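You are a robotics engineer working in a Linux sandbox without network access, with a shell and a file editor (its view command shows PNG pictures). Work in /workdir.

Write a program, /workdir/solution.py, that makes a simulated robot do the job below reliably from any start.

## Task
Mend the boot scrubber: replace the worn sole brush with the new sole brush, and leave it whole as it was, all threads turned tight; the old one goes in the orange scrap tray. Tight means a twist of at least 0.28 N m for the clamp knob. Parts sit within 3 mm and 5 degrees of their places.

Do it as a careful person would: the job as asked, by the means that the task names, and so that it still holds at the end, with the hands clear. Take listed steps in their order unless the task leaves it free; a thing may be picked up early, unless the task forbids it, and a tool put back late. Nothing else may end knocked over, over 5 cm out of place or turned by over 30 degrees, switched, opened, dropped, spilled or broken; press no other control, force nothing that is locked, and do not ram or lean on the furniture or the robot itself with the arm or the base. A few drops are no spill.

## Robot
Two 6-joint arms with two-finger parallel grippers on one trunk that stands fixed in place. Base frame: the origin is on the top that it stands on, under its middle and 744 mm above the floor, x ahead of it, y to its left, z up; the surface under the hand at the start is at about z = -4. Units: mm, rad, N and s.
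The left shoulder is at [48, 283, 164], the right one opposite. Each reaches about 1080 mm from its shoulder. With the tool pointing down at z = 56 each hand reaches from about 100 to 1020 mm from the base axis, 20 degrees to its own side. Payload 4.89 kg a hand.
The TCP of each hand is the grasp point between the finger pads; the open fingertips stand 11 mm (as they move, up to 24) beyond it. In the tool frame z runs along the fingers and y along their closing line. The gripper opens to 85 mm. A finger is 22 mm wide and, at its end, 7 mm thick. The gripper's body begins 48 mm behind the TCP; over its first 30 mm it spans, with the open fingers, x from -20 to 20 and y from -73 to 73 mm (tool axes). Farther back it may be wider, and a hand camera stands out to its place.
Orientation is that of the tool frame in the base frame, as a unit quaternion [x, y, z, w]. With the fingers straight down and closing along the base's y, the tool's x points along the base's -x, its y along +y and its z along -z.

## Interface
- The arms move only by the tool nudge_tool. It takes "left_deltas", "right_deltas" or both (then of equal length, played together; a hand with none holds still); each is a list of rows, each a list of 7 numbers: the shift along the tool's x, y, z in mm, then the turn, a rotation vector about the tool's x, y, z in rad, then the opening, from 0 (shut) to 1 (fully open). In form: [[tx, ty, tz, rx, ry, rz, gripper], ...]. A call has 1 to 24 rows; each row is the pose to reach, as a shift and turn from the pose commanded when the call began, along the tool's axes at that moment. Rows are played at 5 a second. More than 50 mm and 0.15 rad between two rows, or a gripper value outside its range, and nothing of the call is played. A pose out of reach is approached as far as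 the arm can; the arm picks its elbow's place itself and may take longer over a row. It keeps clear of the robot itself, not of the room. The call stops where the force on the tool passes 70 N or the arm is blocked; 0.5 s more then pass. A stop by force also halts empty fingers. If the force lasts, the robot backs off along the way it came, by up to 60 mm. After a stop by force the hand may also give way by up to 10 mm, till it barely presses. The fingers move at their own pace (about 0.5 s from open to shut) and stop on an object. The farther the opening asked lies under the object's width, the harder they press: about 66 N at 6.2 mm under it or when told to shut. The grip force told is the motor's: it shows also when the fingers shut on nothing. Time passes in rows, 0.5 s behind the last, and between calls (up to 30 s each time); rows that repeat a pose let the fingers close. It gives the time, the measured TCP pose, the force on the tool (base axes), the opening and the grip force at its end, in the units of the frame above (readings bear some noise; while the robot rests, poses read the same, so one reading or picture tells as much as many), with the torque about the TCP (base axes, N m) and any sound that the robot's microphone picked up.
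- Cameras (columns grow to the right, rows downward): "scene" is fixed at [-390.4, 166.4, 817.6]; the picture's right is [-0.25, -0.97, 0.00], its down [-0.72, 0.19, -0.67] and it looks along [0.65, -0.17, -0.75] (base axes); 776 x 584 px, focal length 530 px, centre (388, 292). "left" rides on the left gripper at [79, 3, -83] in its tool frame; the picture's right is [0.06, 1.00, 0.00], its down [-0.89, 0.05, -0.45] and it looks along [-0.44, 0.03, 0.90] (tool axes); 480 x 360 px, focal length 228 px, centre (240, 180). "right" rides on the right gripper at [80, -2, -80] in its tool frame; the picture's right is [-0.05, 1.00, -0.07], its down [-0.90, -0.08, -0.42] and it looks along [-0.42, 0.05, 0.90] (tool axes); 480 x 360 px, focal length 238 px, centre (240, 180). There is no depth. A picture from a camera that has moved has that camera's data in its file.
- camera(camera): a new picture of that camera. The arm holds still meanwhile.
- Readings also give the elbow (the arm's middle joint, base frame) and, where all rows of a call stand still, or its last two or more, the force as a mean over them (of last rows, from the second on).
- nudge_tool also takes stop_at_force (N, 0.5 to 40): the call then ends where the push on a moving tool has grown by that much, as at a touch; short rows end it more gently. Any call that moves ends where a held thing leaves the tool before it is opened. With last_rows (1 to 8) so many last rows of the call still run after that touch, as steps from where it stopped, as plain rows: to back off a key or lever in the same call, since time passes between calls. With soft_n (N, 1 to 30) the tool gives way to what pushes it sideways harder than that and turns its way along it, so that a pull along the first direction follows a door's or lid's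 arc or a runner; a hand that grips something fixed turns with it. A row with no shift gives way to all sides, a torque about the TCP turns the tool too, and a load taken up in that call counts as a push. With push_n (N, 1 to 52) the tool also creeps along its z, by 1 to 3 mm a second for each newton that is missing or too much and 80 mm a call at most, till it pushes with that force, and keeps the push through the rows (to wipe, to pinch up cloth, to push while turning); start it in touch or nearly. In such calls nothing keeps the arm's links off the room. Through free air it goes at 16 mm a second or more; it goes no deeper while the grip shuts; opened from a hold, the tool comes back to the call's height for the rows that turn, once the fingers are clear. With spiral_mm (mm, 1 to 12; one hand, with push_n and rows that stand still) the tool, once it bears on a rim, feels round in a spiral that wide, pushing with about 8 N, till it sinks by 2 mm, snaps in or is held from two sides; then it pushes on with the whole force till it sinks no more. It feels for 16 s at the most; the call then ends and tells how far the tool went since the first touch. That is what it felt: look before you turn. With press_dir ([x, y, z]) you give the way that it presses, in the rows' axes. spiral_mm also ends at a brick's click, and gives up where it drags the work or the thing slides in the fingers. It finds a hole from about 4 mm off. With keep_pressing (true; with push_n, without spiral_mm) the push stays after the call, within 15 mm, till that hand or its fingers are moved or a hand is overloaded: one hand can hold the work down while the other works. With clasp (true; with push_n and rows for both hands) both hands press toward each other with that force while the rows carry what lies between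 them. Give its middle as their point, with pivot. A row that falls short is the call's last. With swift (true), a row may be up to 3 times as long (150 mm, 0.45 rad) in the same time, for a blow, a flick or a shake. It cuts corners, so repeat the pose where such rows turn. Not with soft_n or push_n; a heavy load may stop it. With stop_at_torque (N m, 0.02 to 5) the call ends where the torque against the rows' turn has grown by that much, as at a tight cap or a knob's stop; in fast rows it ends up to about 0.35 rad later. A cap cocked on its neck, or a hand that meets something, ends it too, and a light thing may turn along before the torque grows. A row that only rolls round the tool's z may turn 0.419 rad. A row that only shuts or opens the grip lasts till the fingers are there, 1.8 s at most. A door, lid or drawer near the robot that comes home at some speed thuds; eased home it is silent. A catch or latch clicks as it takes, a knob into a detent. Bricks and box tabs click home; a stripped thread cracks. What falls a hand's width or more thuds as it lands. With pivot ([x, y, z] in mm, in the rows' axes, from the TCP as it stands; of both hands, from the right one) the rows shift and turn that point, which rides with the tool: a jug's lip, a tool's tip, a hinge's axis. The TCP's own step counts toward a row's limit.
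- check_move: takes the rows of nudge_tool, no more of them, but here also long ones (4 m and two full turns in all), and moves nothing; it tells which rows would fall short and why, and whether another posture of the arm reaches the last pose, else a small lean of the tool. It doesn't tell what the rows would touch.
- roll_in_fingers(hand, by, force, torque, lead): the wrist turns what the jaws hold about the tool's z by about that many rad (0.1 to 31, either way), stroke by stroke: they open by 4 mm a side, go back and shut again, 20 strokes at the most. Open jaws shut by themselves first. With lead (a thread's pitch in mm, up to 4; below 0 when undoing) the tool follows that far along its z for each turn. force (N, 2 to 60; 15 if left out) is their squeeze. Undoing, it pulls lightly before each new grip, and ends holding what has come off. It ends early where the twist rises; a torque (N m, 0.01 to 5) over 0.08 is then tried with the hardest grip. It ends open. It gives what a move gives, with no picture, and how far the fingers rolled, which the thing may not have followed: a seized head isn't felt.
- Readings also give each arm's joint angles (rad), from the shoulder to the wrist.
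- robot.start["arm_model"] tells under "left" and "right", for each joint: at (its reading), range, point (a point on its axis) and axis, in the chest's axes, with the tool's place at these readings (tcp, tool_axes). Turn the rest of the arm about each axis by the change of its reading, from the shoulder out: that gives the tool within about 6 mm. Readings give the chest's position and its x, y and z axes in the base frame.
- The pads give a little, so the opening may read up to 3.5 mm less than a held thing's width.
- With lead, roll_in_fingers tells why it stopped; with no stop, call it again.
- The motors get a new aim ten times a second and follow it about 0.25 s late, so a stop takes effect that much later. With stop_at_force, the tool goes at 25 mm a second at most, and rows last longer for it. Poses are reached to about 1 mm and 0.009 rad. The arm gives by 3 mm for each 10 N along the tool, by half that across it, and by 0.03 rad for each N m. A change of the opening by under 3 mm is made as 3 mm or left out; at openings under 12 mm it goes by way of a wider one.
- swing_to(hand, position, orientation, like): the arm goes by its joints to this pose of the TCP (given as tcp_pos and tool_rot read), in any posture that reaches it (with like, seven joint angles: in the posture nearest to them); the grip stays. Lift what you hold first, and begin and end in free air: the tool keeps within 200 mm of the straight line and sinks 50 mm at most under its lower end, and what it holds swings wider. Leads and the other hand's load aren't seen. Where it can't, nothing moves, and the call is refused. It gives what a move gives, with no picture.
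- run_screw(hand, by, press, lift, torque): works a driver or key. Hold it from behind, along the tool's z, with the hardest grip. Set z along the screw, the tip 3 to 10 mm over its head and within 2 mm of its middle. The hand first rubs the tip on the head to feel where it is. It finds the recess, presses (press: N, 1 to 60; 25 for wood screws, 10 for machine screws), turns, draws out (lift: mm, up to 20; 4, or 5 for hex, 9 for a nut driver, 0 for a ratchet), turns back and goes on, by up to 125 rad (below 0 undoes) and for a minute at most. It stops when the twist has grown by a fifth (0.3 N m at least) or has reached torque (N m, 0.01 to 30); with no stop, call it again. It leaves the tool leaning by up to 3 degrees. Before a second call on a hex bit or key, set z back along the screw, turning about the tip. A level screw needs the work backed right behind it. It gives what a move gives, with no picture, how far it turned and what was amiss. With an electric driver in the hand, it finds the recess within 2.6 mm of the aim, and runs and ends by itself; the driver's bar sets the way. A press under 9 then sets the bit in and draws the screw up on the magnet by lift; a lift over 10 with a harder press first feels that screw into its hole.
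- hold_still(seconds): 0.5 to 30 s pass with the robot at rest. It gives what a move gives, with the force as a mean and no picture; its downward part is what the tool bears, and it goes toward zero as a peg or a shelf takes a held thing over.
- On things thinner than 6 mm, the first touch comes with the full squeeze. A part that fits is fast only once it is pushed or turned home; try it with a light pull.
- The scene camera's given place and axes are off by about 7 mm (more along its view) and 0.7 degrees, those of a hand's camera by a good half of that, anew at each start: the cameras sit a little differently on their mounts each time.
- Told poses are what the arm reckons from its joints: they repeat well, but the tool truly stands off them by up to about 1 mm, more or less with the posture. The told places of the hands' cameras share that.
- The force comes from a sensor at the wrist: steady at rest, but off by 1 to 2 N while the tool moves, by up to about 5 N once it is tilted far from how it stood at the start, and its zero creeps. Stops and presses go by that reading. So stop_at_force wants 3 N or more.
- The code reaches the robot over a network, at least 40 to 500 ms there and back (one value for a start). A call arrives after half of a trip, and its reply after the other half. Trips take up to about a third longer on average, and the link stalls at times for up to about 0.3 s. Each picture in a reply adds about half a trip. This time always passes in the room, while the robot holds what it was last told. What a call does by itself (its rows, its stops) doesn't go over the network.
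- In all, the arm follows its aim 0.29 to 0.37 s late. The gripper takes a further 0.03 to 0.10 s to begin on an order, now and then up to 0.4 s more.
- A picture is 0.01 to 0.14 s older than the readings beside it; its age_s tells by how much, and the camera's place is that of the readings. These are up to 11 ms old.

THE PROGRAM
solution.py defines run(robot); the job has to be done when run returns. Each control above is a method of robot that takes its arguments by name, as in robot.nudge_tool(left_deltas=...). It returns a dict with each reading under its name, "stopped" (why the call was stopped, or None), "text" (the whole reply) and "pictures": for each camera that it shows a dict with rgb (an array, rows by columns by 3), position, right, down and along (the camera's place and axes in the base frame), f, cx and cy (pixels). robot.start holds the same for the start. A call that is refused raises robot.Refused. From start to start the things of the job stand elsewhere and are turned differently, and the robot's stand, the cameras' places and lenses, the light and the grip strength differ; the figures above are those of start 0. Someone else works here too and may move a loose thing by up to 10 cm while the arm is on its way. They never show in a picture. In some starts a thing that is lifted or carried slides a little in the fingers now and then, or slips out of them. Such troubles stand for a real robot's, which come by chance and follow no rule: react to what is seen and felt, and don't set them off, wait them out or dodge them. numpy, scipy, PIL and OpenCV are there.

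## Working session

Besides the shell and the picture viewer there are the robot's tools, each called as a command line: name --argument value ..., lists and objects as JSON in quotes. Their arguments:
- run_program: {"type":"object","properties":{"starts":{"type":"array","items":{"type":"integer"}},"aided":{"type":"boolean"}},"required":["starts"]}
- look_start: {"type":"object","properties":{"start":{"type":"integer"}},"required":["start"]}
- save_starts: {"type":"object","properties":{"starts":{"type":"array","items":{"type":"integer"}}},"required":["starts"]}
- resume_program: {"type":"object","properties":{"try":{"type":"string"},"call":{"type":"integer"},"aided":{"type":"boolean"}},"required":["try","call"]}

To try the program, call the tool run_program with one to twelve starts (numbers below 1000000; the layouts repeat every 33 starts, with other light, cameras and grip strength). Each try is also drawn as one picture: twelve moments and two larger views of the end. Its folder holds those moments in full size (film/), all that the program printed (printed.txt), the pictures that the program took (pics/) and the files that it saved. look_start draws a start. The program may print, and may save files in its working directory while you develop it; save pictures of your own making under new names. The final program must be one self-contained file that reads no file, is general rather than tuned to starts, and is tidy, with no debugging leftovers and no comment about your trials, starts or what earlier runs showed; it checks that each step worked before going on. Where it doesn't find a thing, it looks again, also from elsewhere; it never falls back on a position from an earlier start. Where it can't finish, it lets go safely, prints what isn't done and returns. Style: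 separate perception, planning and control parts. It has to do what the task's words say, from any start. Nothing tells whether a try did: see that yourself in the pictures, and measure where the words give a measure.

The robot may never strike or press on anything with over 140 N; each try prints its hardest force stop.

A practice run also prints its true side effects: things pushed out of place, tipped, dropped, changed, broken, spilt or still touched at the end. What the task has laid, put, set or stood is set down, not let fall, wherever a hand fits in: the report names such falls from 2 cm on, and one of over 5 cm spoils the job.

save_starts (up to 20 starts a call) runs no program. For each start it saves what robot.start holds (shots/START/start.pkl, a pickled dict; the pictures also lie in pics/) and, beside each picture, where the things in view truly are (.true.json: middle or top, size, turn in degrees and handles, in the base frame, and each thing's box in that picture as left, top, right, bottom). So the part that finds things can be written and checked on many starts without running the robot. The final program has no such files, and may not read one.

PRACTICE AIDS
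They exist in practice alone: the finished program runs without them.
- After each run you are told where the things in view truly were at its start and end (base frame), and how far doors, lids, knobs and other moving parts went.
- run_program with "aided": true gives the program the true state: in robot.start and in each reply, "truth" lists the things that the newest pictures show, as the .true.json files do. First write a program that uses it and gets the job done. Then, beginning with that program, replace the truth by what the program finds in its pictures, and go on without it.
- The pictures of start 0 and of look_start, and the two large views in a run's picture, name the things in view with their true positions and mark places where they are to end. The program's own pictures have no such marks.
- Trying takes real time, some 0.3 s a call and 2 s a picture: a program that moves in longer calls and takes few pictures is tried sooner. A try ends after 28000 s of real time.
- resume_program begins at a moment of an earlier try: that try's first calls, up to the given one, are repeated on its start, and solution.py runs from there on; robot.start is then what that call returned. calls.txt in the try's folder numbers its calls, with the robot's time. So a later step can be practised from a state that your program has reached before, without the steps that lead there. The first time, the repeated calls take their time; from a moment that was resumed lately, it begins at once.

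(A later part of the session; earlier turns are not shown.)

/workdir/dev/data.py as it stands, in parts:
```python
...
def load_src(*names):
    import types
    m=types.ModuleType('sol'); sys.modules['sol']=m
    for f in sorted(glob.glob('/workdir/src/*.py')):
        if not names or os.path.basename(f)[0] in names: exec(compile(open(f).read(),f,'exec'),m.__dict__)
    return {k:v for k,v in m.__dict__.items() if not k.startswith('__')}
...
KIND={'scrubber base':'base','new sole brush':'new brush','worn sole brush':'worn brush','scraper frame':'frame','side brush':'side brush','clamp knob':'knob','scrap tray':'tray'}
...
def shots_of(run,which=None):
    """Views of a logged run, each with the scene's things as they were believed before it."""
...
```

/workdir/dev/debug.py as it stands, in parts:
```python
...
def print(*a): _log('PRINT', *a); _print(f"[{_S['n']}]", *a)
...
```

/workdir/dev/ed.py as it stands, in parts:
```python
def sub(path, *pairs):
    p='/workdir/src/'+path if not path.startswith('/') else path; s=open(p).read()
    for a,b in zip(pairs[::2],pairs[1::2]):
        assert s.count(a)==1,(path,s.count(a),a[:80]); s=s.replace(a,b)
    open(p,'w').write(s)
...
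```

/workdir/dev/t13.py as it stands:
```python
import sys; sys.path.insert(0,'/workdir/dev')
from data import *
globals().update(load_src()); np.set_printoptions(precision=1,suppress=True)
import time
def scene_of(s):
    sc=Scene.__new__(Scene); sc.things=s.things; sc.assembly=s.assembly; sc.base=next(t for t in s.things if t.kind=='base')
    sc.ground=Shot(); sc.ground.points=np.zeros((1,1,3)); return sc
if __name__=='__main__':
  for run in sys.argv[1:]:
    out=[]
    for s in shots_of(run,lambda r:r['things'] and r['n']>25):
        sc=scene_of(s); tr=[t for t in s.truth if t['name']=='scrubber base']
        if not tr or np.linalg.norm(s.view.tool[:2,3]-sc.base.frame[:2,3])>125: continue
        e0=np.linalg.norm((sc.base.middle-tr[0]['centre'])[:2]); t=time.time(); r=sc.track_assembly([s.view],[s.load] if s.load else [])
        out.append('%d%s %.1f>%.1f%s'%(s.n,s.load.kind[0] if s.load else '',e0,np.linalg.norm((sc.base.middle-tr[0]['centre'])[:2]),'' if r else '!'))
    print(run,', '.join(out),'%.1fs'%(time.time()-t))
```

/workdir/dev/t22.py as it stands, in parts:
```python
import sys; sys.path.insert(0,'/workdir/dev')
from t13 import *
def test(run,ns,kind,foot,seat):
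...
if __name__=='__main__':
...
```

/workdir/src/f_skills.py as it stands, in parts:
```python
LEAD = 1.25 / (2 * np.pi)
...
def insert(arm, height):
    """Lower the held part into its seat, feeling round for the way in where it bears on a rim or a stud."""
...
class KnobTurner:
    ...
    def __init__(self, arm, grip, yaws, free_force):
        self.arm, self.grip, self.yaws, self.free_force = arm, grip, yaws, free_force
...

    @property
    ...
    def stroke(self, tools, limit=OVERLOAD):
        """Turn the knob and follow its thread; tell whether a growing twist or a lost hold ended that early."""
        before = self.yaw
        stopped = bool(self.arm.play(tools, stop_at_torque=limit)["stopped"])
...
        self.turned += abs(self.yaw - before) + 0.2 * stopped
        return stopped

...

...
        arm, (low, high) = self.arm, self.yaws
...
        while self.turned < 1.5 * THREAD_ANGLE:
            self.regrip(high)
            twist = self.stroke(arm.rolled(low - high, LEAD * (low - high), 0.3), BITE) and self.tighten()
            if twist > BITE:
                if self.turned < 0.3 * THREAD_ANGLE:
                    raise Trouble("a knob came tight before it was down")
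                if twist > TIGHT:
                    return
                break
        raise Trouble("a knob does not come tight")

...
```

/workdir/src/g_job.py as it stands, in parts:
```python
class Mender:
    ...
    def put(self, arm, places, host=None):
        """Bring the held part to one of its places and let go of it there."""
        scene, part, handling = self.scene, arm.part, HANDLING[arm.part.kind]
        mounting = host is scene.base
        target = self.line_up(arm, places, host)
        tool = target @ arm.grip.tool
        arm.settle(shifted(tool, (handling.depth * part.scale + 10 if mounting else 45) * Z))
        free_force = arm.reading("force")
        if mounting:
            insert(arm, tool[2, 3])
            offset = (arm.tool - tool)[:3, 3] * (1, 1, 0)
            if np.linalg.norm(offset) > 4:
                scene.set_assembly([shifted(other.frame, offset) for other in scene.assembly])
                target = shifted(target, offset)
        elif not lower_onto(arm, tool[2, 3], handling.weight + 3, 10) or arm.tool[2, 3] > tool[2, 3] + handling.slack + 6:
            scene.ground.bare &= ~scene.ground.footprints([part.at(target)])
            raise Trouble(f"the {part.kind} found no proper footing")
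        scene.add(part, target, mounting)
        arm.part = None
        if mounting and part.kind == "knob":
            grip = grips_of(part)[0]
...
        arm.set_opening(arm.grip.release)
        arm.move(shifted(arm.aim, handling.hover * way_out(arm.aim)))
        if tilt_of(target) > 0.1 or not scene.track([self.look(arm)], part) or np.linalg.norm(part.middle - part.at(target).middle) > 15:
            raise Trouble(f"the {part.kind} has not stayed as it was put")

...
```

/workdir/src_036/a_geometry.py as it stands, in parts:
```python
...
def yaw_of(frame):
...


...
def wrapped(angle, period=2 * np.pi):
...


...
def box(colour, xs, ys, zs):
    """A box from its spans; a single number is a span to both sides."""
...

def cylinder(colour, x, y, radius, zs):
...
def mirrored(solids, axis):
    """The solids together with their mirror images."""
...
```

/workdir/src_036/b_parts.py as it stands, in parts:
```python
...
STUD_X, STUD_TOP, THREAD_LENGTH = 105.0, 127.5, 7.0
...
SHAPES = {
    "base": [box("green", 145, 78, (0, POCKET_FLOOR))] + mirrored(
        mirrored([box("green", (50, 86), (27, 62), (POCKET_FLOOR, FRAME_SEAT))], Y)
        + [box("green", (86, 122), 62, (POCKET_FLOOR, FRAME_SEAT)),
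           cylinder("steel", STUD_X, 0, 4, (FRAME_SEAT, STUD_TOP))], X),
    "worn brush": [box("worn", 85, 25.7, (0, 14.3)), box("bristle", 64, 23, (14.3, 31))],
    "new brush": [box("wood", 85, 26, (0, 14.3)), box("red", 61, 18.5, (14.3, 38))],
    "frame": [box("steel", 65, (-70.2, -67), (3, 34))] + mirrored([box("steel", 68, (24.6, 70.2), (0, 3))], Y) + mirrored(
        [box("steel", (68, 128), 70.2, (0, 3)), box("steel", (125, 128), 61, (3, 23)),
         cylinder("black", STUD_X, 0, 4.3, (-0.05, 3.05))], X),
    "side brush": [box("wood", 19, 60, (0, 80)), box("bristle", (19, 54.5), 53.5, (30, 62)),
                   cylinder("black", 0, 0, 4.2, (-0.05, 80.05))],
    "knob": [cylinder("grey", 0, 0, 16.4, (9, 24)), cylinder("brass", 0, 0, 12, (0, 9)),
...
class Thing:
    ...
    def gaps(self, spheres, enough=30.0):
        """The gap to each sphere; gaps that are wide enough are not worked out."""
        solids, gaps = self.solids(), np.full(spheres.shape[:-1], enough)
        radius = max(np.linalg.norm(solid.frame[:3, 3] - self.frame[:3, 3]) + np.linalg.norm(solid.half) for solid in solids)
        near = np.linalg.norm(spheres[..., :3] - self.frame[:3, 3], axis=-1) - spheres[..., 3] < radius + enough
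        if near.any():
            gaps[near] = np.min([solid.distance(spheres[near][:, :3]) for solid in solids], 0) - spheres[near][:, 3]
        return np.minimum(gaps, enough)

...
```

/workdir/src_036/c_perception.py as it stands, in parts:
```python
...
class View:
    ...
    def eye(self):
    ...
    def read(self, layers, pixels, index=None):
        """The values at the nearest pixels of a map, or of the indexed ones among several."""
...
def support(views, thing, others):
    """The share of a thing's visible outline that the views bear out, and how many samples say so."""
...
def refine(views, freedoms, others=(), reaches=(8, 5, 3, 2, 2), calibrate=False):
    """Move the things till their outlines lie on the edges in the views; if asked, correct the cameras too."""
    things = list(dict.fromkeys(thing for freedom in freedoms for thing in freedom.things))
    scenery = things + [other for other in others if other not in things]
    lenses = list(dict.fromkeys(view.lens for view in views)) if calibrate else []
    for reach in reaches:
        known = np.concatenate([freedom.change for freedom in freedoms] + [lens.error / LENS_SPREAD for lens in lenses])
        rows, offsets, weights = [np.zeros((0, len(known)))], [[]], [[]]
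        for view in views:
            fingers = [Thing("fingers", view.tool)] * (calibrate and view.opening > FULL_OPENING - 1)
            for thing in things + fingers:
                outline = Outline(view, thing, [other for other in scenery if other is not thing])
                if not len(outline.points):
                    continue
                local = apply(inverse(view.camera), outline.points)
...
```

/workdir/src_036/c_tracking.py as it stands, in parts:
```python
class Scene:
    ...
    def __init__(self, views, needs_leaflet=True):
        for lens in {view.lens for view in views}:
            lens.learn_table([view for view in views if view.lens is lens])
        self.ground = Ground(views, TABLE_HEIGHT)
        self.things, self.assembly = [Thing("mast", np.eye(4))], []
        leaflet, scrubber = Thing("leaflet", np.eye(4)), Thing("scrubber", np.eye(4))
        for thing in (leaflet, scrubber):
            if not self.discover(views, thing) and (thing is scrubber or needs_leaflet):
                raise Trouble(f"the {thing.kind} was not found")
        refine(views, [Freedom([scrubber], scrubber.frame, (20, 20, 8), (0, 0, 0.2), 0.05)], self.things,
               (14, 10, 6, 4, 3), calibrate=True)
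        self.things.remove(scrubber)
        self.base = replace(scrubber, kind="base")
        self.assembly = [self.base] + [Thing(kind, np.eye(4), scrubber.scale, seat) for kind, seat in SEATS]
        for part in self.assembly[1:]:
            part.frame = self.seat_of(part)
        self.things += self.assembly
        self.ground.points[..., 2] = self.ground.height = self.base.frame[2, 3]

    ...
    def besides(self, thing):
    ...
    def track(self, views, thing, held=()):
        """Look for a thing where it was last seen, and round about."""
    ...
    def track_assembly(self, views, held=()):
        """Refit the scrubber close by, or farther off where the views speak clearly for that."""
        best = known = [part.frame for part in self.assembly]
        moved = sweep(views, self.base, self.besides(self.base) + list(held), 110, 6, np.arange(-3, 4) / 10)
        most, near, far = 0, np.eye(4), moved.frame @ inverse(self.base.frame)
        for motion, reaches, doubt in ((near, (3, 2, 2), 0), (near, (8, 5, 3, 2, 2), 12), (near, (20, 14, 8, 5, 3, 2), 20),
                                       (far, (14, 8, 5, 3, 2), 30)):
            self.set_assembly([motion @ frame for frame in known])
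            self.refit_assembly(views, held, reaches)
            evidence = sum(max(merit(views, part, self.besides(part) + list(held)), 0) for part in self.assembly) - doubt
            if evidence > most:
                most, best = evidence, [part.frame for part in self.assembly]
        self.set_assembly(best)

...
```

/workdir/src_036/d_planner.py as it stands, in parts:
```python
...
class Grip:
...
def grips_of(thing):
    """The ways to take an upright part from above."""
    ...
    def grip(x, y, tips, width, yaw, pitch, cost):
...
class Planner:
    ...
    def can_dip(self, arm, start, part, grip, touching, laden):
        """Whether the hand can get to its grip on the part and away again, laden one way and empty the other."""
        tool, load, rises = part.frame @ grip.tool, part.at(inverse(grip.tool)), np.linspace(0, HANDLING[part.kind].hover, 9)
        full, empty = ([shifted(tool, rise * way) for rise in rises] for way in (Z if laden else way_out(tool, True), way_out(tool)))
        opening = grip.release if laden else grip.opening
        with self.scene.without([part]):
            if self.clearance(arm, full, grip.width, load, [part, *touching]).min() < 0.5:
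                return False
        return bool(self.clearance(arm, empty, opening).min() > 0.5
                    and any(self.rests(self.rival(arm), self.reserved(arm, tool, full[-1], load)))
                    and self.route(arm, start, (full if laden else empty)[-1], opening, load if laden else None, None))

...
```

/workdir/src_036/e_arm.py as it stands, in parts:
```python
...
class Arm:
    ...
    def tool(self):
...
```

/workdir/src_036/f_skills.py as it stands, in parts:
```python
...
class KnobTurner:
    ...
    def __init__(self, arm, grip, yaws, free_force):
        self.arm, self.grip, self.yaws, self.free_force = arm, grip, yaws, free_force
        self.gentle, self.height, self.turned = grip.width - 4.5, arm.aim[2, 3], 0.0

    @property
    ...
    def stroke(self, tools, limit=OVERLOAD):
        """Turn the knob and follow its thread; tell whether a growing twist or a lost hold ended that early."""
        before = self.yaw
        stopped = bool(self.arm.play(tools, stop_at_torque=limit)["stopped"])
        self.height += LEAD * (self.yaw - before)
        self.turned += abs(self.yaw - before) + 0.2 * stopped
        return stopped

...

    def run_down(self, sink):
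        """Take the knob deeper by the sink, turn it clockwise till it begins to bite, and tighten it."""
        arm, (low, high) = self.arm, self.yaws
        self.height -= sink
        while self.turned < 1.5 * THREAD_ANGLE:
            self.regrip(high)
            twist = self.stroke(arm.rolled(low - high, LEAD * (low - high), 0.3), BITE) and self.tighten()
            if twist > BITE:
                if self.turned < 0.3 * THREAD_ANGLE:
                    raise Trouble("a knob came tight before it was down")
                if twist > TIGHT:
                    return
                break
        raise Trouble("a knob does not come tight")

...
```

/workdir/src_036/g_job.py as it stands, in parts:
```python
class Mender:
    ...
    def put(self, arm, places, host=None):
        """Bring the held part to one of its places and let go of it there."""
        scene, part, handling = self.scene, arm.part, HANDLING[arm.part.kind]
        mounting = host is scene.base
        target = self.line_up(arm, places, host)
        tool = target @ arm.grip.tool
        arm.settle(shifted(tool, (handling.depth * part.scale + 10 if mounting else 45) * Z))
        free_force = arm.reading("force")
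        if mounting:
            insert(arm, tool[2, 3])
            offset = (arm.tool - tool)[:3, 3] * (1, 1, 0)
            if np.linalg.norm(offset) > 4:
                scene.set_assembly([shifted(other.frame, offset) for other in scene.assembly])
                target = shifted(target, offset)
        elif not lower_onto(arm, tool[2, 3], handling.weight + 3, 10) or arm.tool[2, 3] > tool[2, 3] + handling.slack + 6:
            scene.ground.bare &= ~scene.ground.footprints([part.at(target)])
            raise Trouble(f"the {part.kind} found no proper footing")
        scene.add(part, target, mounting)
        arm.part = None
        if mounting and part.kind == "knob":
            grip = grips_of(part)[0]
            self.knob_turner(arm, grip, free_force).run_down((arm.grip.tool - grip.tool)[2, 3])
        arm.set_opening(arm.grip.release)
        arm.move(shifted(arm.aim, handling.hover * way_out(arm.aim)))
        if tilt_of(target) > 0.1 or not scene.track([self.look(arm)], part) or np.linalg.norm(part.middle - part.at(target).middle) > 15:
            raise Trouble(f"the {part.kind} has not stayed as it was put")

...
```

```bash
cd /workdir && diff -r src src_036 && python3 - <<'EOF'
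import sys; sys.path.insert(0,'dev')
from ed import *
sub('f_skills.py',
'''        self.gentle, self.height, self.turned = grip.width - 4.5, arm.aim[2, 3], 0.0
''','''        self.gentle, self.turned = grip.width - 4.5, 0.0
        self.height, self.lowest = arm.aim[2, 3], -np.inf
''',
'''        self.height += LEAD * (self.yaw - before)
''','''        self.height = max(self.height + LEAD * (self.yaw - before), self.lowest)
''',
'''    def run_down(self, sink):
        """Take the knob deeper by the sink, turn it clockwise till it begins to bite, and tighten it."""
        arm, (low, high) = self.arm, self.yaws
        self.height -= sink
''','''    def run_down(self, height):
        """Take the knob with the tool at this height, turn it clockwise till it begins to bite, and tighten it."""
        arm, (low, high) = self.arm, self.yaws
        self.height, self.lowest = height, height - THREAD_LENGTH
''')
sub('g_job.py','.run_down((arm.grip.tool - grip.tool)[2, 3])','.run_down((target @ grip.tool)[2, 3])')
EOF
cat > dev/t31.py <<'EOF'
"""Tool height at the start and end of each run-down against the true knob."""
import re,sys
for r in sys.argv[1:]:
    L=open(r+'/log.txt').read().split('\n'); out=[]; first=None; last=None
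    for l in L:
        if "stop_at_torque': 0.15" in l or ("rz 0.07" in l and 'stop_at_torque' in l):
            z=float(re.search(r'-> \[.*?, .*?, (.*?)\]',l)[1]); first=first or z; last=z
        elif first and 'track True knob' in l and 'true [' in l:
            t=float(re.search(r'true \[(.*?)\]',l)[1].split(',')[-1]); e=float(re.search(r'err \[(.*?)\]',l)[1].split()[-1])
            out.append('%.1f..%.1f (err %.1f)'%(first-t,last-t,e)); first=None
    print(r[5:],*out,sep='   ')
EOF
python3 dev/t31.py runs/036_*; python3 - <<'EOF'
import sys; sys.path.insert(0,'/workdir/dev')
from data import *
globals().update(load_src())
for s in (0.92,1,1.08):
    g=grips_of(Thing('knob',np.eye(4),s))[0]; print(s,g.tool[2,3]-12*s)
EOF
```

```text
036_start102   23.3..16.1 (err 1.4)   23.3..15.3 (err 1.9)
036_start103   24.8..17.8 (err 2.9)   25.2..18.4 (err 3.3)
036_start106   20.8..15.4 (err 2.7)   22.4..16.6 (err 1.7)
036_start109   24.3..17.2 (err 2.0)   23.9..16.7 (err 5.6)
036_start113   25.7..17.7 (err 3.9)   13.4..9.7 (err 2.8)   25.6..18.5 (err 3.4)
036_start118   22.6..16.6 (err 2.9)   20.9..15.8 (err 2.2)
036_start121   21.9..16.6 (err 2.4)   21.8..15.6 (err 1.7)
036_start125   23.1..16.9 (err 6.9)   23.1..17.8 (err 2.3)
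036_start128   23.0..18.1 (err 2.4)   23.3..18.2 (err 3.4)
036_start23   26.3..18.3 (err 3.2)   26.0..17.3 (err 3.9)
036_start30   23.3..16.8 (err 2.5)   23.7..18.3 (err 2.7)
036_start99   21.8..16.0 (err 2.3)   21.9..15.7 (err 2.7)
0.92 17.257884506316657
1 16.426618154096325
1.08 15.548905131757795
```

```bash
cd /workdir && cat dev/data.py | head -60; cat dev/t23.py | head -40; cat dev/smoke.py | head -60
```

```text
"""Loading of saved pictures and truth for offline work."""
import pickle, json, glob, os, re, sys
import numpy as np, cv2
from PIL import Image
def load_src(*names):
    import types
    m=types.ModuleType('sol'); sys.modules['sol']=m
    for f in sorted(glob.glob('/workdir/src/*.py')):
        if not names or os.path.basename(f)[0] in names: exec(compile(open(f).read(),f,'exec'),m.__dict__)
    return {k:v for k,v in m.__dict__.items() if not k.startswith('__')}
def start_of(i): return pickle.load(open(f'/workdir/shots/{i}/start.pkl','rb'))
def truth_of(i):
    out={}
    for c in ('scene','left','right'):
        for t in json.load(open(f'/workdir/shots/{i}/pics/000_{c}.true.json'))['things']:
            if 'centre' in t: out[(t['name'],tuple(t['centre']))]=t
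    return list(out.values())
def picture(f):
    d=json.load(open(f[:-4]+'.json')); d['rgb']=np.array(Image.open(f).convert('RGB')); return d
def cam_pose(p):
    from scipy.spatial.transform import Rotation
    T=np.eye(4); T[:3,:3]=Rotation.from_matrix(np.column_stack([p['right'],p['down'],p['along']])).as_matrix(); T[:3,3]=p['position']; return T
def tool_pose(r,k):
    from scipy.spatial.transform import Rotation
    T=np.eye(4); T[:3,:3]=Rotation.from_quat(r[k+'_tool_rot']).as_matrix(); T[:3,3]=r[k+'_tcp_pos']; return T
def tool_of_picture(i,k,p):
    s=start_of(i); mount=np.linalg.inv(tool_pose(s,k))@cam_pose(s['pictures'][k]); return cam_pose(p)@np.linalg.inv(mount)
KIND={'scrubber base':'base','new sole brush':'new brush','worn sole brush':'worn brush','scraper frame':'frame','side brush':'side brush','clamp knob':'knob','scrap tray':'tray'}
def true_things(truth,s=None):
    import sol
    s=s or next(t['size'][0]/290 for t in truth if t['name']=='scrubber base')
    out=[]
    for t in truth:
        if t['name'] in KIND:
            k=KIND[t['name']]; F=sol.flat_pose(*t['centre'][:2],t['centre'][2]-t['size'][2]/2,np.radians(t['yaw']))
            if k=='side brush': F=F@sol.pose((-18*s,0,0))
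            out.append(sol.Thing(k,F,t['size'][1]/232 if k=='tray' else s))
    return out
def views_of(d,opening=85,only=None):
    """Views of a run's pictures (no start pictures)."""
    import sol
    i=int(d.split('start')[1]); st=start_of(i); out=[]
    K={k:sol.Kinematics(st['arm_model'][k],np.array(st['chest position'])) for k in sol.SIDES}
    lens={k:sol.Lens() for k in sol.SIDES}
    fs=[f for f in sorted(glob.glob(d+'/pics/*t.png')) if '000_' not in f]
    sides=[f.split('_')[-1][:-4] for f in fs]; pics=[picture(f) for f in fs]
    tools=[tool_of_picture(i,k,p) for k,p in zip(sides,pics)]
    order=range(len(fs)) if only is None else only
    for n in order:
        k,T=sides[n],tools[n]; body=[]
        for m in ([n,n^1] if '017_' in d else [n]):
            hs=sol.hand_spheres(opening)
            if m==n: hs=hs[:0]
            hs[:,:3]=sol.apply(tools[m],hs[:,:3]); kk=K[sides[m]]
            body+=[hs+[0,0,0,3],kk.spheres(kk.solve(tools[m])[0],np.zeros((0,4)))[0][:-4]+[0,0,0,10]]
        v=sol.View(pics[n],lens[k],T,opening,np.concatenate(body)); v.side=k; v.file=fs[n]; out.append(v)
    return out
PAL=np.array([(200,190,170),(120,170,255),(110,110,160),(0,0,0),(110,80,50),(0,160,60),(255,120,0),(220,0,0),(240,220,40),(255,255,255)],float)
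def class_picture(v):
    import sol; sh=np.tensordot(np.linalg.inv(sol.KINSHIP),v.shares,1)
"""Replays every identify of logged runs and lists the best hypotheses: t23.py [-n K] runs..."""
import sys; sys.path.insert(0,'/workdir/dev')
from t22 import *
import sol
def cases(run):
    L=open(f'/workdir/runs/{run}/log.txt').read().split('\n'); looks=[int(l[1:].split()[0]) for l in L if '] look' in l]
    for l in L:
        m=re.match(r'\[(\d+) \S+ identify (\w+) (\d) (seated)? ?(new brush|worn brush|side brush|\w+)',l)
        if m: yield [n for n in looks if n<=int(m[1])][-int(m[3]):],m[5]
def replay(run,ns,kind,top=4):
    sh=shots_of(run,ns); sc=scene_of(sh[-1]); V=[s.view for s in sh]
    A=np.zeros((3,3)); b=np.zeros(3)
    foot=np.mean([v.eye+(v.tool[:3,:3]@[-0.3,0,0.95])*(sc.base.frame[2,3]+40-v.eye[2])/(v.tool[2,:3]@[-0.3,0,0.95]) for v in V],0)-40*Z
    seats=[s for k,s in SEATS if k==kind.replace('new','worn') and not any(t.seat is not None and np.allclose(t.seat,s) for t in sc.things if t.kind==kind)]
    th=Thing(kind,np.eye(4),sc.base.scale,seats[0]); t=time.time(); F=[]; f=sol.fitted
    def spy(views,thing,others,*a,**k): r=f(views,thing,others,*a,**k); F.append((r[1],others,'tilt' in k)); return r
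    sol.fitted=spy; r=sc.identify(V,th,foot); sol.fitted=f
    tr=[x for s in sh for x in s.truth if KIND.get(x['name'])==kind and 'centre' in x]; tr=min(tr,key=lambda x:np.linalg.norm(x['centre']-foot)) if tr else {}
    print(run,ns[-1],kind,r,'seated'*(th in sc.assembly),th.middle,'%.0f %.0f'%(np.degrees(yaw_of(th.frame)),np.degrees(tilt_of(th.frame))),'TRUE',tr.get('centre'),tr.get('yaw'),tr.get('tilt'),'%.0fs'%(time.time()-t))
    rows=[(coverage(V,g,o),*support(V,g,o),g,free) for g,o,free in F]; seen=[]
    for c,s,n,g,free in sorted(rows,key=lambda r:-r[0]*r[1]):
        if len(seen)<top and not any(coincide(g.like(x),x,3) and fr==free for x,fr in seen):
            seen.append((g.frame,free)); print('     cov %.0f sup %.2f/%.0f'%(c,s,n),g.middle,'%.0f %.0f'%(np.degrees(yaw_of(g.frame)),np.degrees(tilt_of(g.frame))),'low %.1f'%(g.points(1e3)[:,2].min()-foot[2]),'free'*free)
    return [overlay(v,[th],1.3,sc.besides(th),False) for v in V]
if __name__=='__main__':
    for a in sys.argv[1:]:
        run,*only=a.split(':')
        for ns,kind in cases(run):
            if not only or str(ns[-1]) in only: ims=replay(run,ns,kind)
    tile(ims,2)
import sys; sys.path.insert(0,'/workdir/dev')
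from data import *
globals().update(load_src())
sh=shots_of('023_start3'); sc=Scene([s.view for s in sh[:4]]); print([t.kind for t in sc.things])
```

```bash
cd /workdir && sed -n 60,140p dev/data.py; cat dev/t22.py | head -30; diff -r src src_036
```

```text
    import sol; sh=np.tensordot(np.linalg.inv(sol.KINSHIP),v.shares,1)
    im=np.einsum('kij,kc->ijc',sh,PAL)+(1-sh.sum(0))[...,None]*[255,0,255]
    return (im*(0.45+0.55*v.clear[...,None])).astype(np.uint8)
def tile(ims,cols,out='/workdir/view/a.png',scale=1):
    ims=[cv2.resize(np.asarray(i,np.uint8),None,fx=scale,fy=scale,interpolation=cv2.INTER_AREA) for i in ims]
    while len(ims)%cols: ims.append(0*ims[0])
    Image.fromarray(np.vstack([np.hstack(ims[k:k+cols]) for k in range(0,len(ims),cols)])).save(out)
def overlay(v,things,k=2,others=(),fingers=True):
    import sol
    im=cv2.resize((v.image*(0.7+0.3*v.clear[...,None])).astype(np.uint8),None,fx=k,fy=k,interpolation=cv2.INTER_CUBIC)
    for t in list(things)+[sol.Thing('fingers',v.tool)]*(fingers and v.opening>84):
        o=sol.Outline(v,t,[x for x in list(things)+list(others) if x is not t])
        if not len(o.points): continue
        off,w=o.measure(3); px=v.project(o.points)
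        for p,n,d,ww in zip(px,o.normals,off,w):
            if np.abs(p).max()>2000: continue
            a=tuple(np.round((p+0.5)*k-0.5).astype(int)); b=tuple(np.round((p+n*d+0.5)*k-0.5).astype(int))
            if ww>0.3: cv2.line(im,a,b,(0,255,255),1)
            cv2.circle(im,a,1,(255,0,255) if ww>0.3 else (0,80,255),-1)
    return im
class Shot: pass
def shots_of(run,which=None):
    """Views of a logged run, each with the scene's things as they were believed before it."""
    import sol
    d=f'/workdir/runs/{run}'; out=[]
    recs=pickle.load(open(d+'/views.pkl','rb')); fs=[f for f in sorted(glob.glob(d+'/pics/*t.png'),key=lambda f:int(f.split('/')[-1].split('_')[0])) if '/000_' not in f]
    for r,f in zip(recs,fs):
        if which is not None and not (which(r) if callable(which) else r['n'] in which): continue
        s=Shot(); s.n=r['n']; s.run=run; s.rec=r
        last=[x for x in recs if x['side']==r['side']][-1]
        lens=sol.Lens(last['colour'].copy(),last['error'].copy())
        s.view=sol.View(dict(r['picture'],rgb=np.array(Image.open(f).convert('RGB'))),lens,r['tool'],r['opening'],r['body'])
        s.things=[sol.Thing(k,F,sc,*m) for k,F,sc,_,*m in r['things']]; s.assembly=[t for t,x in zip(s.things,r['things']) if x[3]]
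        s.load=r['load'] and sol.Thing(r['load'][0],r['tool']@r['load'][1],r['load'][2]); s.truth=r['truth']; out.append(s)
    return out
def planning_of(run,k=-1):
    """Scene, arms and planner as they were at a picture of a logged run."""
    import sol, types
    recs=pickle.load(open(f'/workdir/runs/{run}/views.pkl','rb')); r=recs[k]
    views=[s.view for s in shots_of(run,[x['n'] for x in recs[:4]])]
    for v in views: v.lens.learn_table(views[views.index(v)%2::2])
    sc=sol.Scene.__new__(sol.Scene); sc.ground=sol.Ground(views,sol.TABLE_HEIGHT)
    sc.things=[sol.Thing(k,sol.pose(F[:3,3],sol.Rotation.from_matrix(F[:3,:3]).as_matrix()),s,*m) for k,F,s,_,*m in r['things']]; sc.assembly=[t for t,x in zip(sc.things,r['things']) if x[3]]
    sc.base=next(t for t in sc.things if t.kind=='base'); sc.ground.points[...,2]=sc.ground.height=sc.base.frame[2,3]
    link=sol.Link(types.SimpleNamespace(start=start_of(0))); arms=[sol.Arm(link,s) for s in sol.SIDES]
    for a,T in zip(arms,r['tools']): set_arm(a,T)
    return sc,arms,sol.Planner(sc,arms)
def set_arm(a,T):
    import sol
    a.aim=T; a.link.readings[a.side+'_tcp_pos']=T[:3,3]; a.link.readings[a.side+'_tool_rot']=sol.Rotation.from_matrix(T[:3,:3]).as_quat()
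def why(pl,arm,tools,opening,load=None,touching=()):
    import sol
    K=arm.kinematics; balls,reached=arm.spheres(tools,opening,load); bare=K.LINKS+len(sol.hand_spheres(opening))
    pad=np.outer(np.arange(balls.shape[1]) < bare, (0, 0, 0, 1))
    g={'reach':np.where(reached,99,-99).min(),'rival':(sol.sphere_gaps(balls+25*pad,pl.rival(arm).body()[:K.COLUMN])).min(),
       'own':(sol.sphere_gaps(balls[:,K.FOREARM:bare],balls[:,:K.UPPER_ARM])-28).min(),'ownload':(sol.sphere_gaps((balls+10*pad)[:,K.LINKS:],balls[:,:K.FOREARM])).min()}
    balls[:,:K.LINKS,3]+=10; balls=balls[:,K.COLUMN:]; bare-=K.COLUMN; gr=pl.scene.ground
    g['wall']=(gr.wall-10-balls[...,:3]@gr.backward-balls[...,3]).min(); g['table']=(balls[...,2]-balls[...,3]-gr.height)[:,:bare].min()
    for i,t in enumerate(pl.scene.things):
        near=balls[:,:bare] if t in touching else balls
        g[f'{t.kind}{i}']=min((s.distance(near[...,:3])-near[...,3]).min() for s in t.solids())
    return {k:round(float(v),1) for k,v in g.items() if v<3}
def map_of(sc,extra=(),k=0.6):
    import sol
    g=sc.ground; im=np.where(g.bare[...,None],(225,220,205),np.where(g.top[...,None],(170,170,170),(90,90,90))).astype(np.uint8)
    im=cv2.resize(im,None,fx=5*k,fy=5*k,interpolation=cv2.INTER_NEAREST)
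    for t in list(sc.things)+list(extra):
        for s in sorted(t.solids(),key=lambda s:s.frame[2,3]):
            p=(s.lattice(8)[:,1::-1]-g.points[0,0,1::-1])*k
            cv2.fillConvexPoly(im,cv2.convexHull(np.int32(p)),PAL[sol.COLOUR_INDEX[s.colour]].tolist())
    return im[::-1,::-1][int(200*k):int(1150*k),int(150*k):int(1750*k)].copy()
import sys; sys.path.insert(0,'/workdir/dev')
from t13 import *
def test(run,ns,kind,foot,seat):
    sh=shots_of(run,ns); sc=scene_of(sh[-1]); V=[s.view for s in sh]; foot=np.array([*foot,sc.base.frame[2,3]])
    sc.things=[t for t in sc.things if not(t.kind==kind and np.linalg.norm(t.middle[:2]-foot[:2])<100)]
    th=Thing(kind,np.eye(4),sc.base.scale,seat); t=time.time()
    print('lumps',lumps(V,LOOKS[kind],foot,sc.things).tolist())
    r=sc.identify(V,th,foot); print(r,th in sc.assembly,th.middle,np.degrees(yaw_of(th.frame)),np.degrees(tilt_of(th.frame)),support(V,th,sc.besides(th)),'%.1fs'%(time.time()-t))
    print({(tuple(x['centre']),x['yaw'],x.get('tilt')) for s in sh for x in s.truth if KIND.get(x['name'])==kind and 'centre' in x})
    return [overlay(v,[th],1.3,sc.besides(th),False) for v in V]
if __name__=='__main__':
    for r in pickle.load(open('/workdir/runs/027_start2/views.pkl','rb')):
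        if 240<r['n']<300: print(r['n'],r['side'],r['tool'][:3,3],[ (x['centre'],x.get('tilt')) for x in r['truth'] if x['name']=='side brush' and 'centre' in x])
diff -r src/f_skills.py src_036/f_skills.py
48,49c48
<         self.gentle, self.turned = grip.width - 4.5, 0.0
<         self.height, self.lowest = arm.aim[2, 3], -np.inf
---
>         self.gentle, self.height, self.turned = grip.width - 4.5, arm.aim[2, 3], 0.0
72c71
<         self.height = max(self.height + LEAD * (self.yaw - before), self.lowest)
---
>         self.height += LEAD * (self.yaw - before)
91,92c90,91
<     def run_down(self, height):
<         """Take the knob with the tool at this height, turn it clockwise till it begins to bite, and tighten it."""
---
>     def run_down(self, sink):
>         """Take the knob deeper by the sink, turn it clockwise till it begins to bite, and tighten it."""
94c93
<         self.height, self.lowest = height, height - THREAD_LENGTH
---
>         self.height -= sink
diff -r src/g_job.py src_036/g_job.py
207c207
<             self.knob_turner(arm, grip, free_force).run_down((target @ grip.tool)[2, 3])
---
>             self.knob_turner(arm, grip, free_force).run_down((arm.grip.tool - grip.tool)[2, 3])
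```

```bash
cd /workdir && cat dev/t13.py | head -12; cat > dev/t32.py <<'EOF'
"""Frame on the table and assembly tracking against truth for both frame models."""
import sys; sys.path.insert(0,'/workdir/dev')
from t13 import *
low=float(sys.argv[1])
SHAPES['frame']=[box("steel", 65, (-70.2, -67), (3, 34))] + mirrored([box("steel", 68, (24.6, 70.2), (low, 3))], Y) + mirrored(
    [box("steel", (68, 128), 70.2, (low, 3)), box("steel", (125, 128), 61, (3, 23)),cylinder("black", STUD_X, 0, 4.3, (-0.05, 3.05))], X)
runs=[r.split('/')[-1] for r in sorted(glob.glob('/workdir/runs/03[46]_*'))]
E={'frame':[],'base':[]}
for run in runs:
    L=open(f'/workdir/runs/{run}/log.txt').read().split('\n')
    ns={int(l[1:].split()[0]):k for l in L for k in E if f'track True {k} ' in l}
    for s in shots_of(run,list(ns)):
        sc=scene_of(s); k=ns[s.n]; th=next((t for t in sc.things if t.kind==k),None)
        if th is None or (k=='frame')==any(t.kind=='frame' for t in sc.assembly): continue
        tr=[x for x in s.truth if KIND.get(x['name'])==k and 'centre' in x]
        if not tr: continue
        held=[s.load] if s.load else []
        sc.track([s.view],th,held)
        E[k].append([np.linalg.norm((th.middle-tr[0]['centre'])[:2]),abs(np.degrees(wrapped(yaw_of(th.frame)-np.radians(tr[0]['yaw'])))),support([s.view],th,sc.besides(th)+held)[0]])
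np.set_printoptions(precision=2)
for k,e in E.items(): e=np.array(e); print(low,k,len(e),'mean',e.mean(0),'p95',np.percentile(e,95,axis=0),'max',e.max(0),'min sup %.2f'%e[:,2].min())
EOF
(timeout 560 python3 dev/t32.py 0 > /tmp/a0.txt 2>&1 &) ; timeout 560 python3 dev/t32.py 2.7; sleep 5; cat /tmp/a0.txt
```

```text
import sys; sys.path.insert(0,'/workdir/dev')
from data import *
globals().update(load_src()); np.set_printoptions(precision=1,suppress=True)
import time
def scene_of(s):
    sc=Scene.__new__(Scene); sc.things=s.things; sc.assembly=s.assembly; sc.base=next(t for t in s.things if t.kind=='base')
    sc.ground=Shot(); sc.ground.points=np.zeros((1,1,3)); return sc
if __name__=='__main__':
  for run in sys.argv[1:]:
    out=[]
    for s in shots_of(run,lambda r:r['things'] and r['n']>25):
        sc=scene_of(s); tr=[t for t in s.truth if t['name']=='scrubber base']
2.7 frame 72 mean [1.1  0.25 0.93] p95 [2.12 0.82 1.  ] max [2.79 1.47 1.  ] min sup 0.61
2.7 base 78 mean [0.86 0.32 0.95] p95 [1.58 0.6  1.  ] max [2.46 0.85 1.  ] min sup 0.69
0.0 frame 72 mean [1.16 0.25 0.9 ] p95 [2.21 0.79 0.99] max [3.7  1.35 1.  ] min sup 0.52
0.0 base 78 mean [0.86 0.32 0.95] p95 [1.65 0.62 1.  ] max [2.65 0.87 1.  ] min sup 0.69
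```

```bash
cd /workdir && python3 - <<'EOF'
import sys; sys.path.insert(0,'dev')
from ed import *
s=open('src/b_parts.py').read()
if '(24.6, 70.2), (0, 3)' in s:
    sub('b_parts.py','''    "frame": [box("steel", 65, (-70.2, -67), (3, 34))] + mirrored([box("steel", 68, (24.6, 70.2), (0, 3))], Y) + mirrored(
        [box("steel", (68, 128), 70.2, (0, 3)), box("steel", (125, 128), 61, (3, 23)),
         cylinder("black", STUD_X, 0, 4.3, (-0.05, 3.05))], X),
''','''    "frame": [box("steel", 65, (-70.2, -67), (3, 34))]
    + mirrored([box("steel", 68, (24.6, 70.2), (2.7, 3))], Y)
    + mirrored([box("steel", (68, 128), 70.2, (2.7, 3)), box("steel", (125, 128), 61, (3, 23)),
                cylinder("black", STUD_X, 0, 4.3, (-0.05, 3.05))], X),
''')
EOF
awk 'length>120{print FILENAME":"FNR":"length}' src/*.py | sed 's/src\///' | tr '\n' ' '; python3 -m pyflakes --version; python3 -m black --version; ls runs/036_start99; head -5 runs/036_start99/calls.txt; cat dev/moved.py
```

```text
b_parts.py:66:125 c_perception.py:211:128 c_perception.py:270:132 c_search.py:20:127 c_search.py:23:123 c_search.py:44:123 c_search.py:101:121 c_search.py:132:122 c_search.py:134:126 c_search.py:135:135 c_tracking.py:136:132 c_tracking.py:149:123 c_tracking.py:153:121 c_tracking.py:164:123 d_kinematics.py:100:125 d_planner.py:25:121 d_planner.py:100:122 d_planner.py:107:123 d_planner.py:171:125 d_planner.py:172:133 d_planner.py:186:124 d_planner.py:192:130 d_planner.py:196:123 d_planner.py:224:121 d_planner.py:232:121 d_planner.py:234:135 d_planner.py:248:129 d_planner.py:255:133 d_planner.py:257:123 d_planner.py:273:124 d_planner.py:292:122 d_planner.py:308:127 d_planner.py:309:145 d_planner.py:321:129 e_arm.py:128:127 f_skills.py:107:123 g_job.py:39:130 g_job.py:133:121 g_job.py:200:122 g_job.py:210:137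 g_job.py:261:135 calls.txt
film
film.png
log.txt
pics
printed.txt
solution.py
views.pkl
1 0.9 s nudge_tool
2 2.5 s nudge_tool
3 2.6 s camera
4 2.7 s camera
5 4.3 s nudge_tool
"""When did base, leaflet or tray truly move?"""
import sys,pickle,numpy as np
for r in sys.argv[1:]:
    last={}; out=[]
    for rec in pickle.load(open(r+'/views.pkl','rb')):
        for t in rec['truth']:
            if t['name'] in ('scrubber base','scrubber leaflet','scrap tray') and 'centre' in t:
                v=np.array([*t['centre'][:2],t['yaw']]); p=last.get(t['name'])
                if p is not None and np.abs(v-p[0]).max()>=2: out.append('%s %d-%d %s'%(t['name'].split()[1],p[1],rec['n'],(v-p[0]).astype(int).tolist()))
                last[t['name']]=(v,rec['n'])
    print(r[5:],'; '.join(out))
python3.13: No module named pyflakes
python3.13: No module named black
```

```bash
cd /workdir && rm -rf src_037pre && cp -r src src_037pre && cat > /tmp/wrap.py <<'EOF'
import re,ast,glob
def brk(path,*items):
    p='/workdir/src/'+path; L=open(p).read().split('\n')
    for n,at,*ind in sorted(items,reverse=True):
        l=L[n-1]; assert l.count(at)>=1,(path,n,at,l); i=l.rindex(at)
        head=l[:i].rstrip()
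        if ind: col=ind[0]
        else:
            st=[]
            for k,c in enumerate(head):
                if c in '([{': st.append(k)
                elif c in ')]}' and st: st.pop()
            col=st[-1]+1 if st else len(l)-len(l.lstrip())
        L[n-1:n]=[head,' '*col+l[i:]]
    open(p,'w').write('\n'.join(L))
before=ast.dump(ast.parse(''.join(open(f).read() for f in sorted(glob.glob('/workdir/src/*.py')))))
brk('b_parts.py',(66,'for solid in solids'))
brk('c_perception.py',(270,'for lens in lenses'))
brk('c_search.py',(132,'tips='),(134,'tips='),(135,'tips='))
brk('c_tracking.py',(149,'(near, (20'),(153,'for part in self.assembly'))
brk('d_planner.py',(171,'for rise in rises')) if False else None
brk('d_kinematics.py') 
after=ast.dump(ast.parse(''.join(open(f).read() for f in sorted(glob.glob('/workdir/src/*.py')))))
print(before==after)
EOF
awk 'length>120{print FILENAME":"FNR": "$0}' src/*.py | sed 's/src\///; s/:  */: /'
```

```text
b_parts.py:66: radius = max(np.linalg.norm(solid.frame[:3, 3] - self.frame[:3, 3]) + np.linalg.norm(solid.half) for solid in solids)
c_perception.py:211: gain = view.read(view.shares, pixels, colours_of(own)[front]) - view.read(view.shares, pixels, colours_of(rest)[behind])
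c_perception.py:270: + [np.hstack([-in_camera, np.cross(in_camera, local)]) * LENS_SPREAD * (lens is view.lens) for lens in lenses]))
c_search.py:20: """A refitted copy of a thing, after its merit less the doubt.  It keeps its height and tilt unless these are left free."""
c_search.py:23: refine(views, [Freedom([guess], pivot, (20, 20, rise), (tilt, tilt, 0.2), looks.size, looks.stretch)], others, reaches)
c_search.py:44: return peaks_of(ndimage.gaussian_filter(np.exp(logs / len(views)) - 0.15, looks.width / 12, mode="nearest"), points, 2)
c_search.py:101: heat = ndimage.gaussian_filter(shares / count, (0, *[width / (2 * self.CELL)] * 2)).prod(0) ** (1 / len(colours))
c_search.py:132: "worn brush": Looks(("black", "worn"), 20, 25, 70, np.pi, 18, tips=(1.7 * X, -1.7 * X, np.pi * X, 0.3 * Y, -0.3 * Y)),
c_search.py:134: "side brush": Looks(("wood",), 40, 25, 45, 2 * np.pi, 30, tips=(0.7 * Y, *(np.pi / 2 * np.array([X, -X, Y, -Y, 2 * Y])))),
c_search.py:135: "knob": Looks(("grey",), 18, 12, 25, np.pi / 3, 4, tips=(np.pi * X, *(turn(k * np.pi / 3 * Z) @ X * np.pi / 2 for k in range(6)))),
c_tracking.py:136: freedoms = [Freedom(self.assembly, self.base.frame, (reaches[0] / 2, reaches[0] / 2, rise), (0, 0, reaches[0] / 400), size)]
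c_tracking.py:149: for motion, reaches, doubt in ((near, (3, 2, 2), 0), (near, (8, 5, 3, 2, 2), 12), (near, (20, 14, 8, 5, 3, 2), 20),
c_tracking.py:153: evidence = sum(max(merit(views, part, self.besides(part) + list(held)), 0) for part in self.assembly) - doubt
c_tracking.py:164: change = np.linalg.norm(guess.middle - thing.middle) + 60 * np.linalg.norm(guess.frame[:3, 2] - thing.frame[:3, 2])
d_kinematics.py:100: """Tool poses between two, with all joints moving at once or else with the base turning while the arm is drawn in."""
d_planner.py:25: """A way to hold a thing: the tool's pose in the thing's frame, the width between the pads, and how awkward it is."""
d_planner.py:100: """The way in which a hand leaves a grip, with or without the part: steeply, or along the fingers if they lean far."""
d_planner.py:107: """Turns from upright toward the way a part lies: those after which it is much more upright, and last the whole one."""
d_planner.py:171: tool, load, rises = part.frame @ grip.tool, part.at(inverse(grip.tool)), np.linspace(0, HANDLING[part.kind].hover, 9)
d_planner.py:172: full, empty = ([shifted(tool, rise * way) for rise in rises] for way in (Z if laden else way_out(tool, True), way_out(tool)))
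d_planner.py:186: return (0.5 * np.linalg.norm(tool[:2, 3] - arm.kinematics.base[:2]) + 20 * abs(roll) + 300 * max(0, abs(roll) - 2.5)
d_planner.py:192: touching = [thing for thing in self.scene.things if thing.gaps(hull).min() < 8 or {part, thing} <= {*self.scene.assembly}]
d_planner.py:196: free += itertools.compress(some, self.clearance(arm, [part.frame @ grip.tool for grip in some], opening) > 0.5)
d_planner.py:224: taken = self.scene.besides(part) + [other.at(frame) for other, frame in self.booked.items() if other is not part]
d_planner.py:232: costs = np.linalg.norm(spots - near, axis=1) + 9 * np.maximum(80 - apart, 0) + 4 * np.maximum(70 - inland, 0)
d_planner.py:234: options += [(costs[k], shifted(laid.frame, spots[k])) for k in np.flatnonzero((apart > 12) & (bare > 0.6) & (inland > 15))]
d_planner.py:248: return [frame for frame in self.parking(part, part.frame[:3, 3]) if self.transfer(part.at(frame), targets, touching)]
d_planner.py:255: usable = [grip for grip in grips if (laid @ grip.tool)[2, 2] < -0.3 and lowest_point(laid @ grip.tool, grip.width) > 0.5]
d_planner.py:257: places = self.stopovers(part, targets, touching) if upright else self.parking(part, part.frame[:3, 3], tip)
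d_planner.py:273: yaws = yaw_of(arm.kinematics.tools(arm.kinematics.solve(pose(centre, pointing_down(0)))[0] * [1, 1, 1, 1, 1, 0])[0])
d_planner.py:292: hang = max(end[2, 3] - arm.spheres(end, opening, load)[0][0, Kinematics.LINKS:, 2].min() for end in (start, goal))
d_planner.py:308: rests = [pose(np.append(base[:2], height) + turn(bearing * Z) @ (reach * X), pointing_down(bearing - sign * np.pi / 4))
d_planner.py:309: for height, reach in ((400, 300), (600, 330)) for bearing in sign * np.array([-0.2, 0.3, 0.8, 1.3, 1.8, -0.6, -1.0, 2.3, -1.4])]
d_planner.py:321: """Three routes: this arm steps back if it must, the other one leaves the reserved spheres, this one goes to the goal."""
e_arm.py:128: reply = link.call("nudge_tool", **{f"{arm.side}_deltas": [(step * k / count).tolist() + [1.0] for k in range(1, count + 1)]
f_skills.py:107: """Turn on in small steps till the twist is well over tight, gripping harder if the pads slip; return the twist."""
g_job.py:39: move_together(self.link, self.arms, [pose(np.multiply(position, (1, arm.kinematics.sign, 1)), pointing_down(0, pitch))
g_job.py:133: if part not in scene.assembly and scene.track([self.look(arm)], part) and np.linalg.norm(part.middle - seen) > 8:
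g_job.py:200: elif not lower_onto(arm, tool[2, 3], handling.weight + 3, 10) or arm.tool[2, 3] > tool[2, 3] + handling.slack + 6:
g_job.py:210: if tilt_of(target) > 0.1 or not scene.track([self.look(arm)], part) or np.linalg.norm(part.middle - part.at(target).middle) > 15:
g_job.py:261: self.bring(part, lambda: [tray.frame @ flat_pose(0, y, 4, yaw) for y in (0, -12, 12) for yaw in (-np.pi / 2, np.pi / 2)], tray)
```

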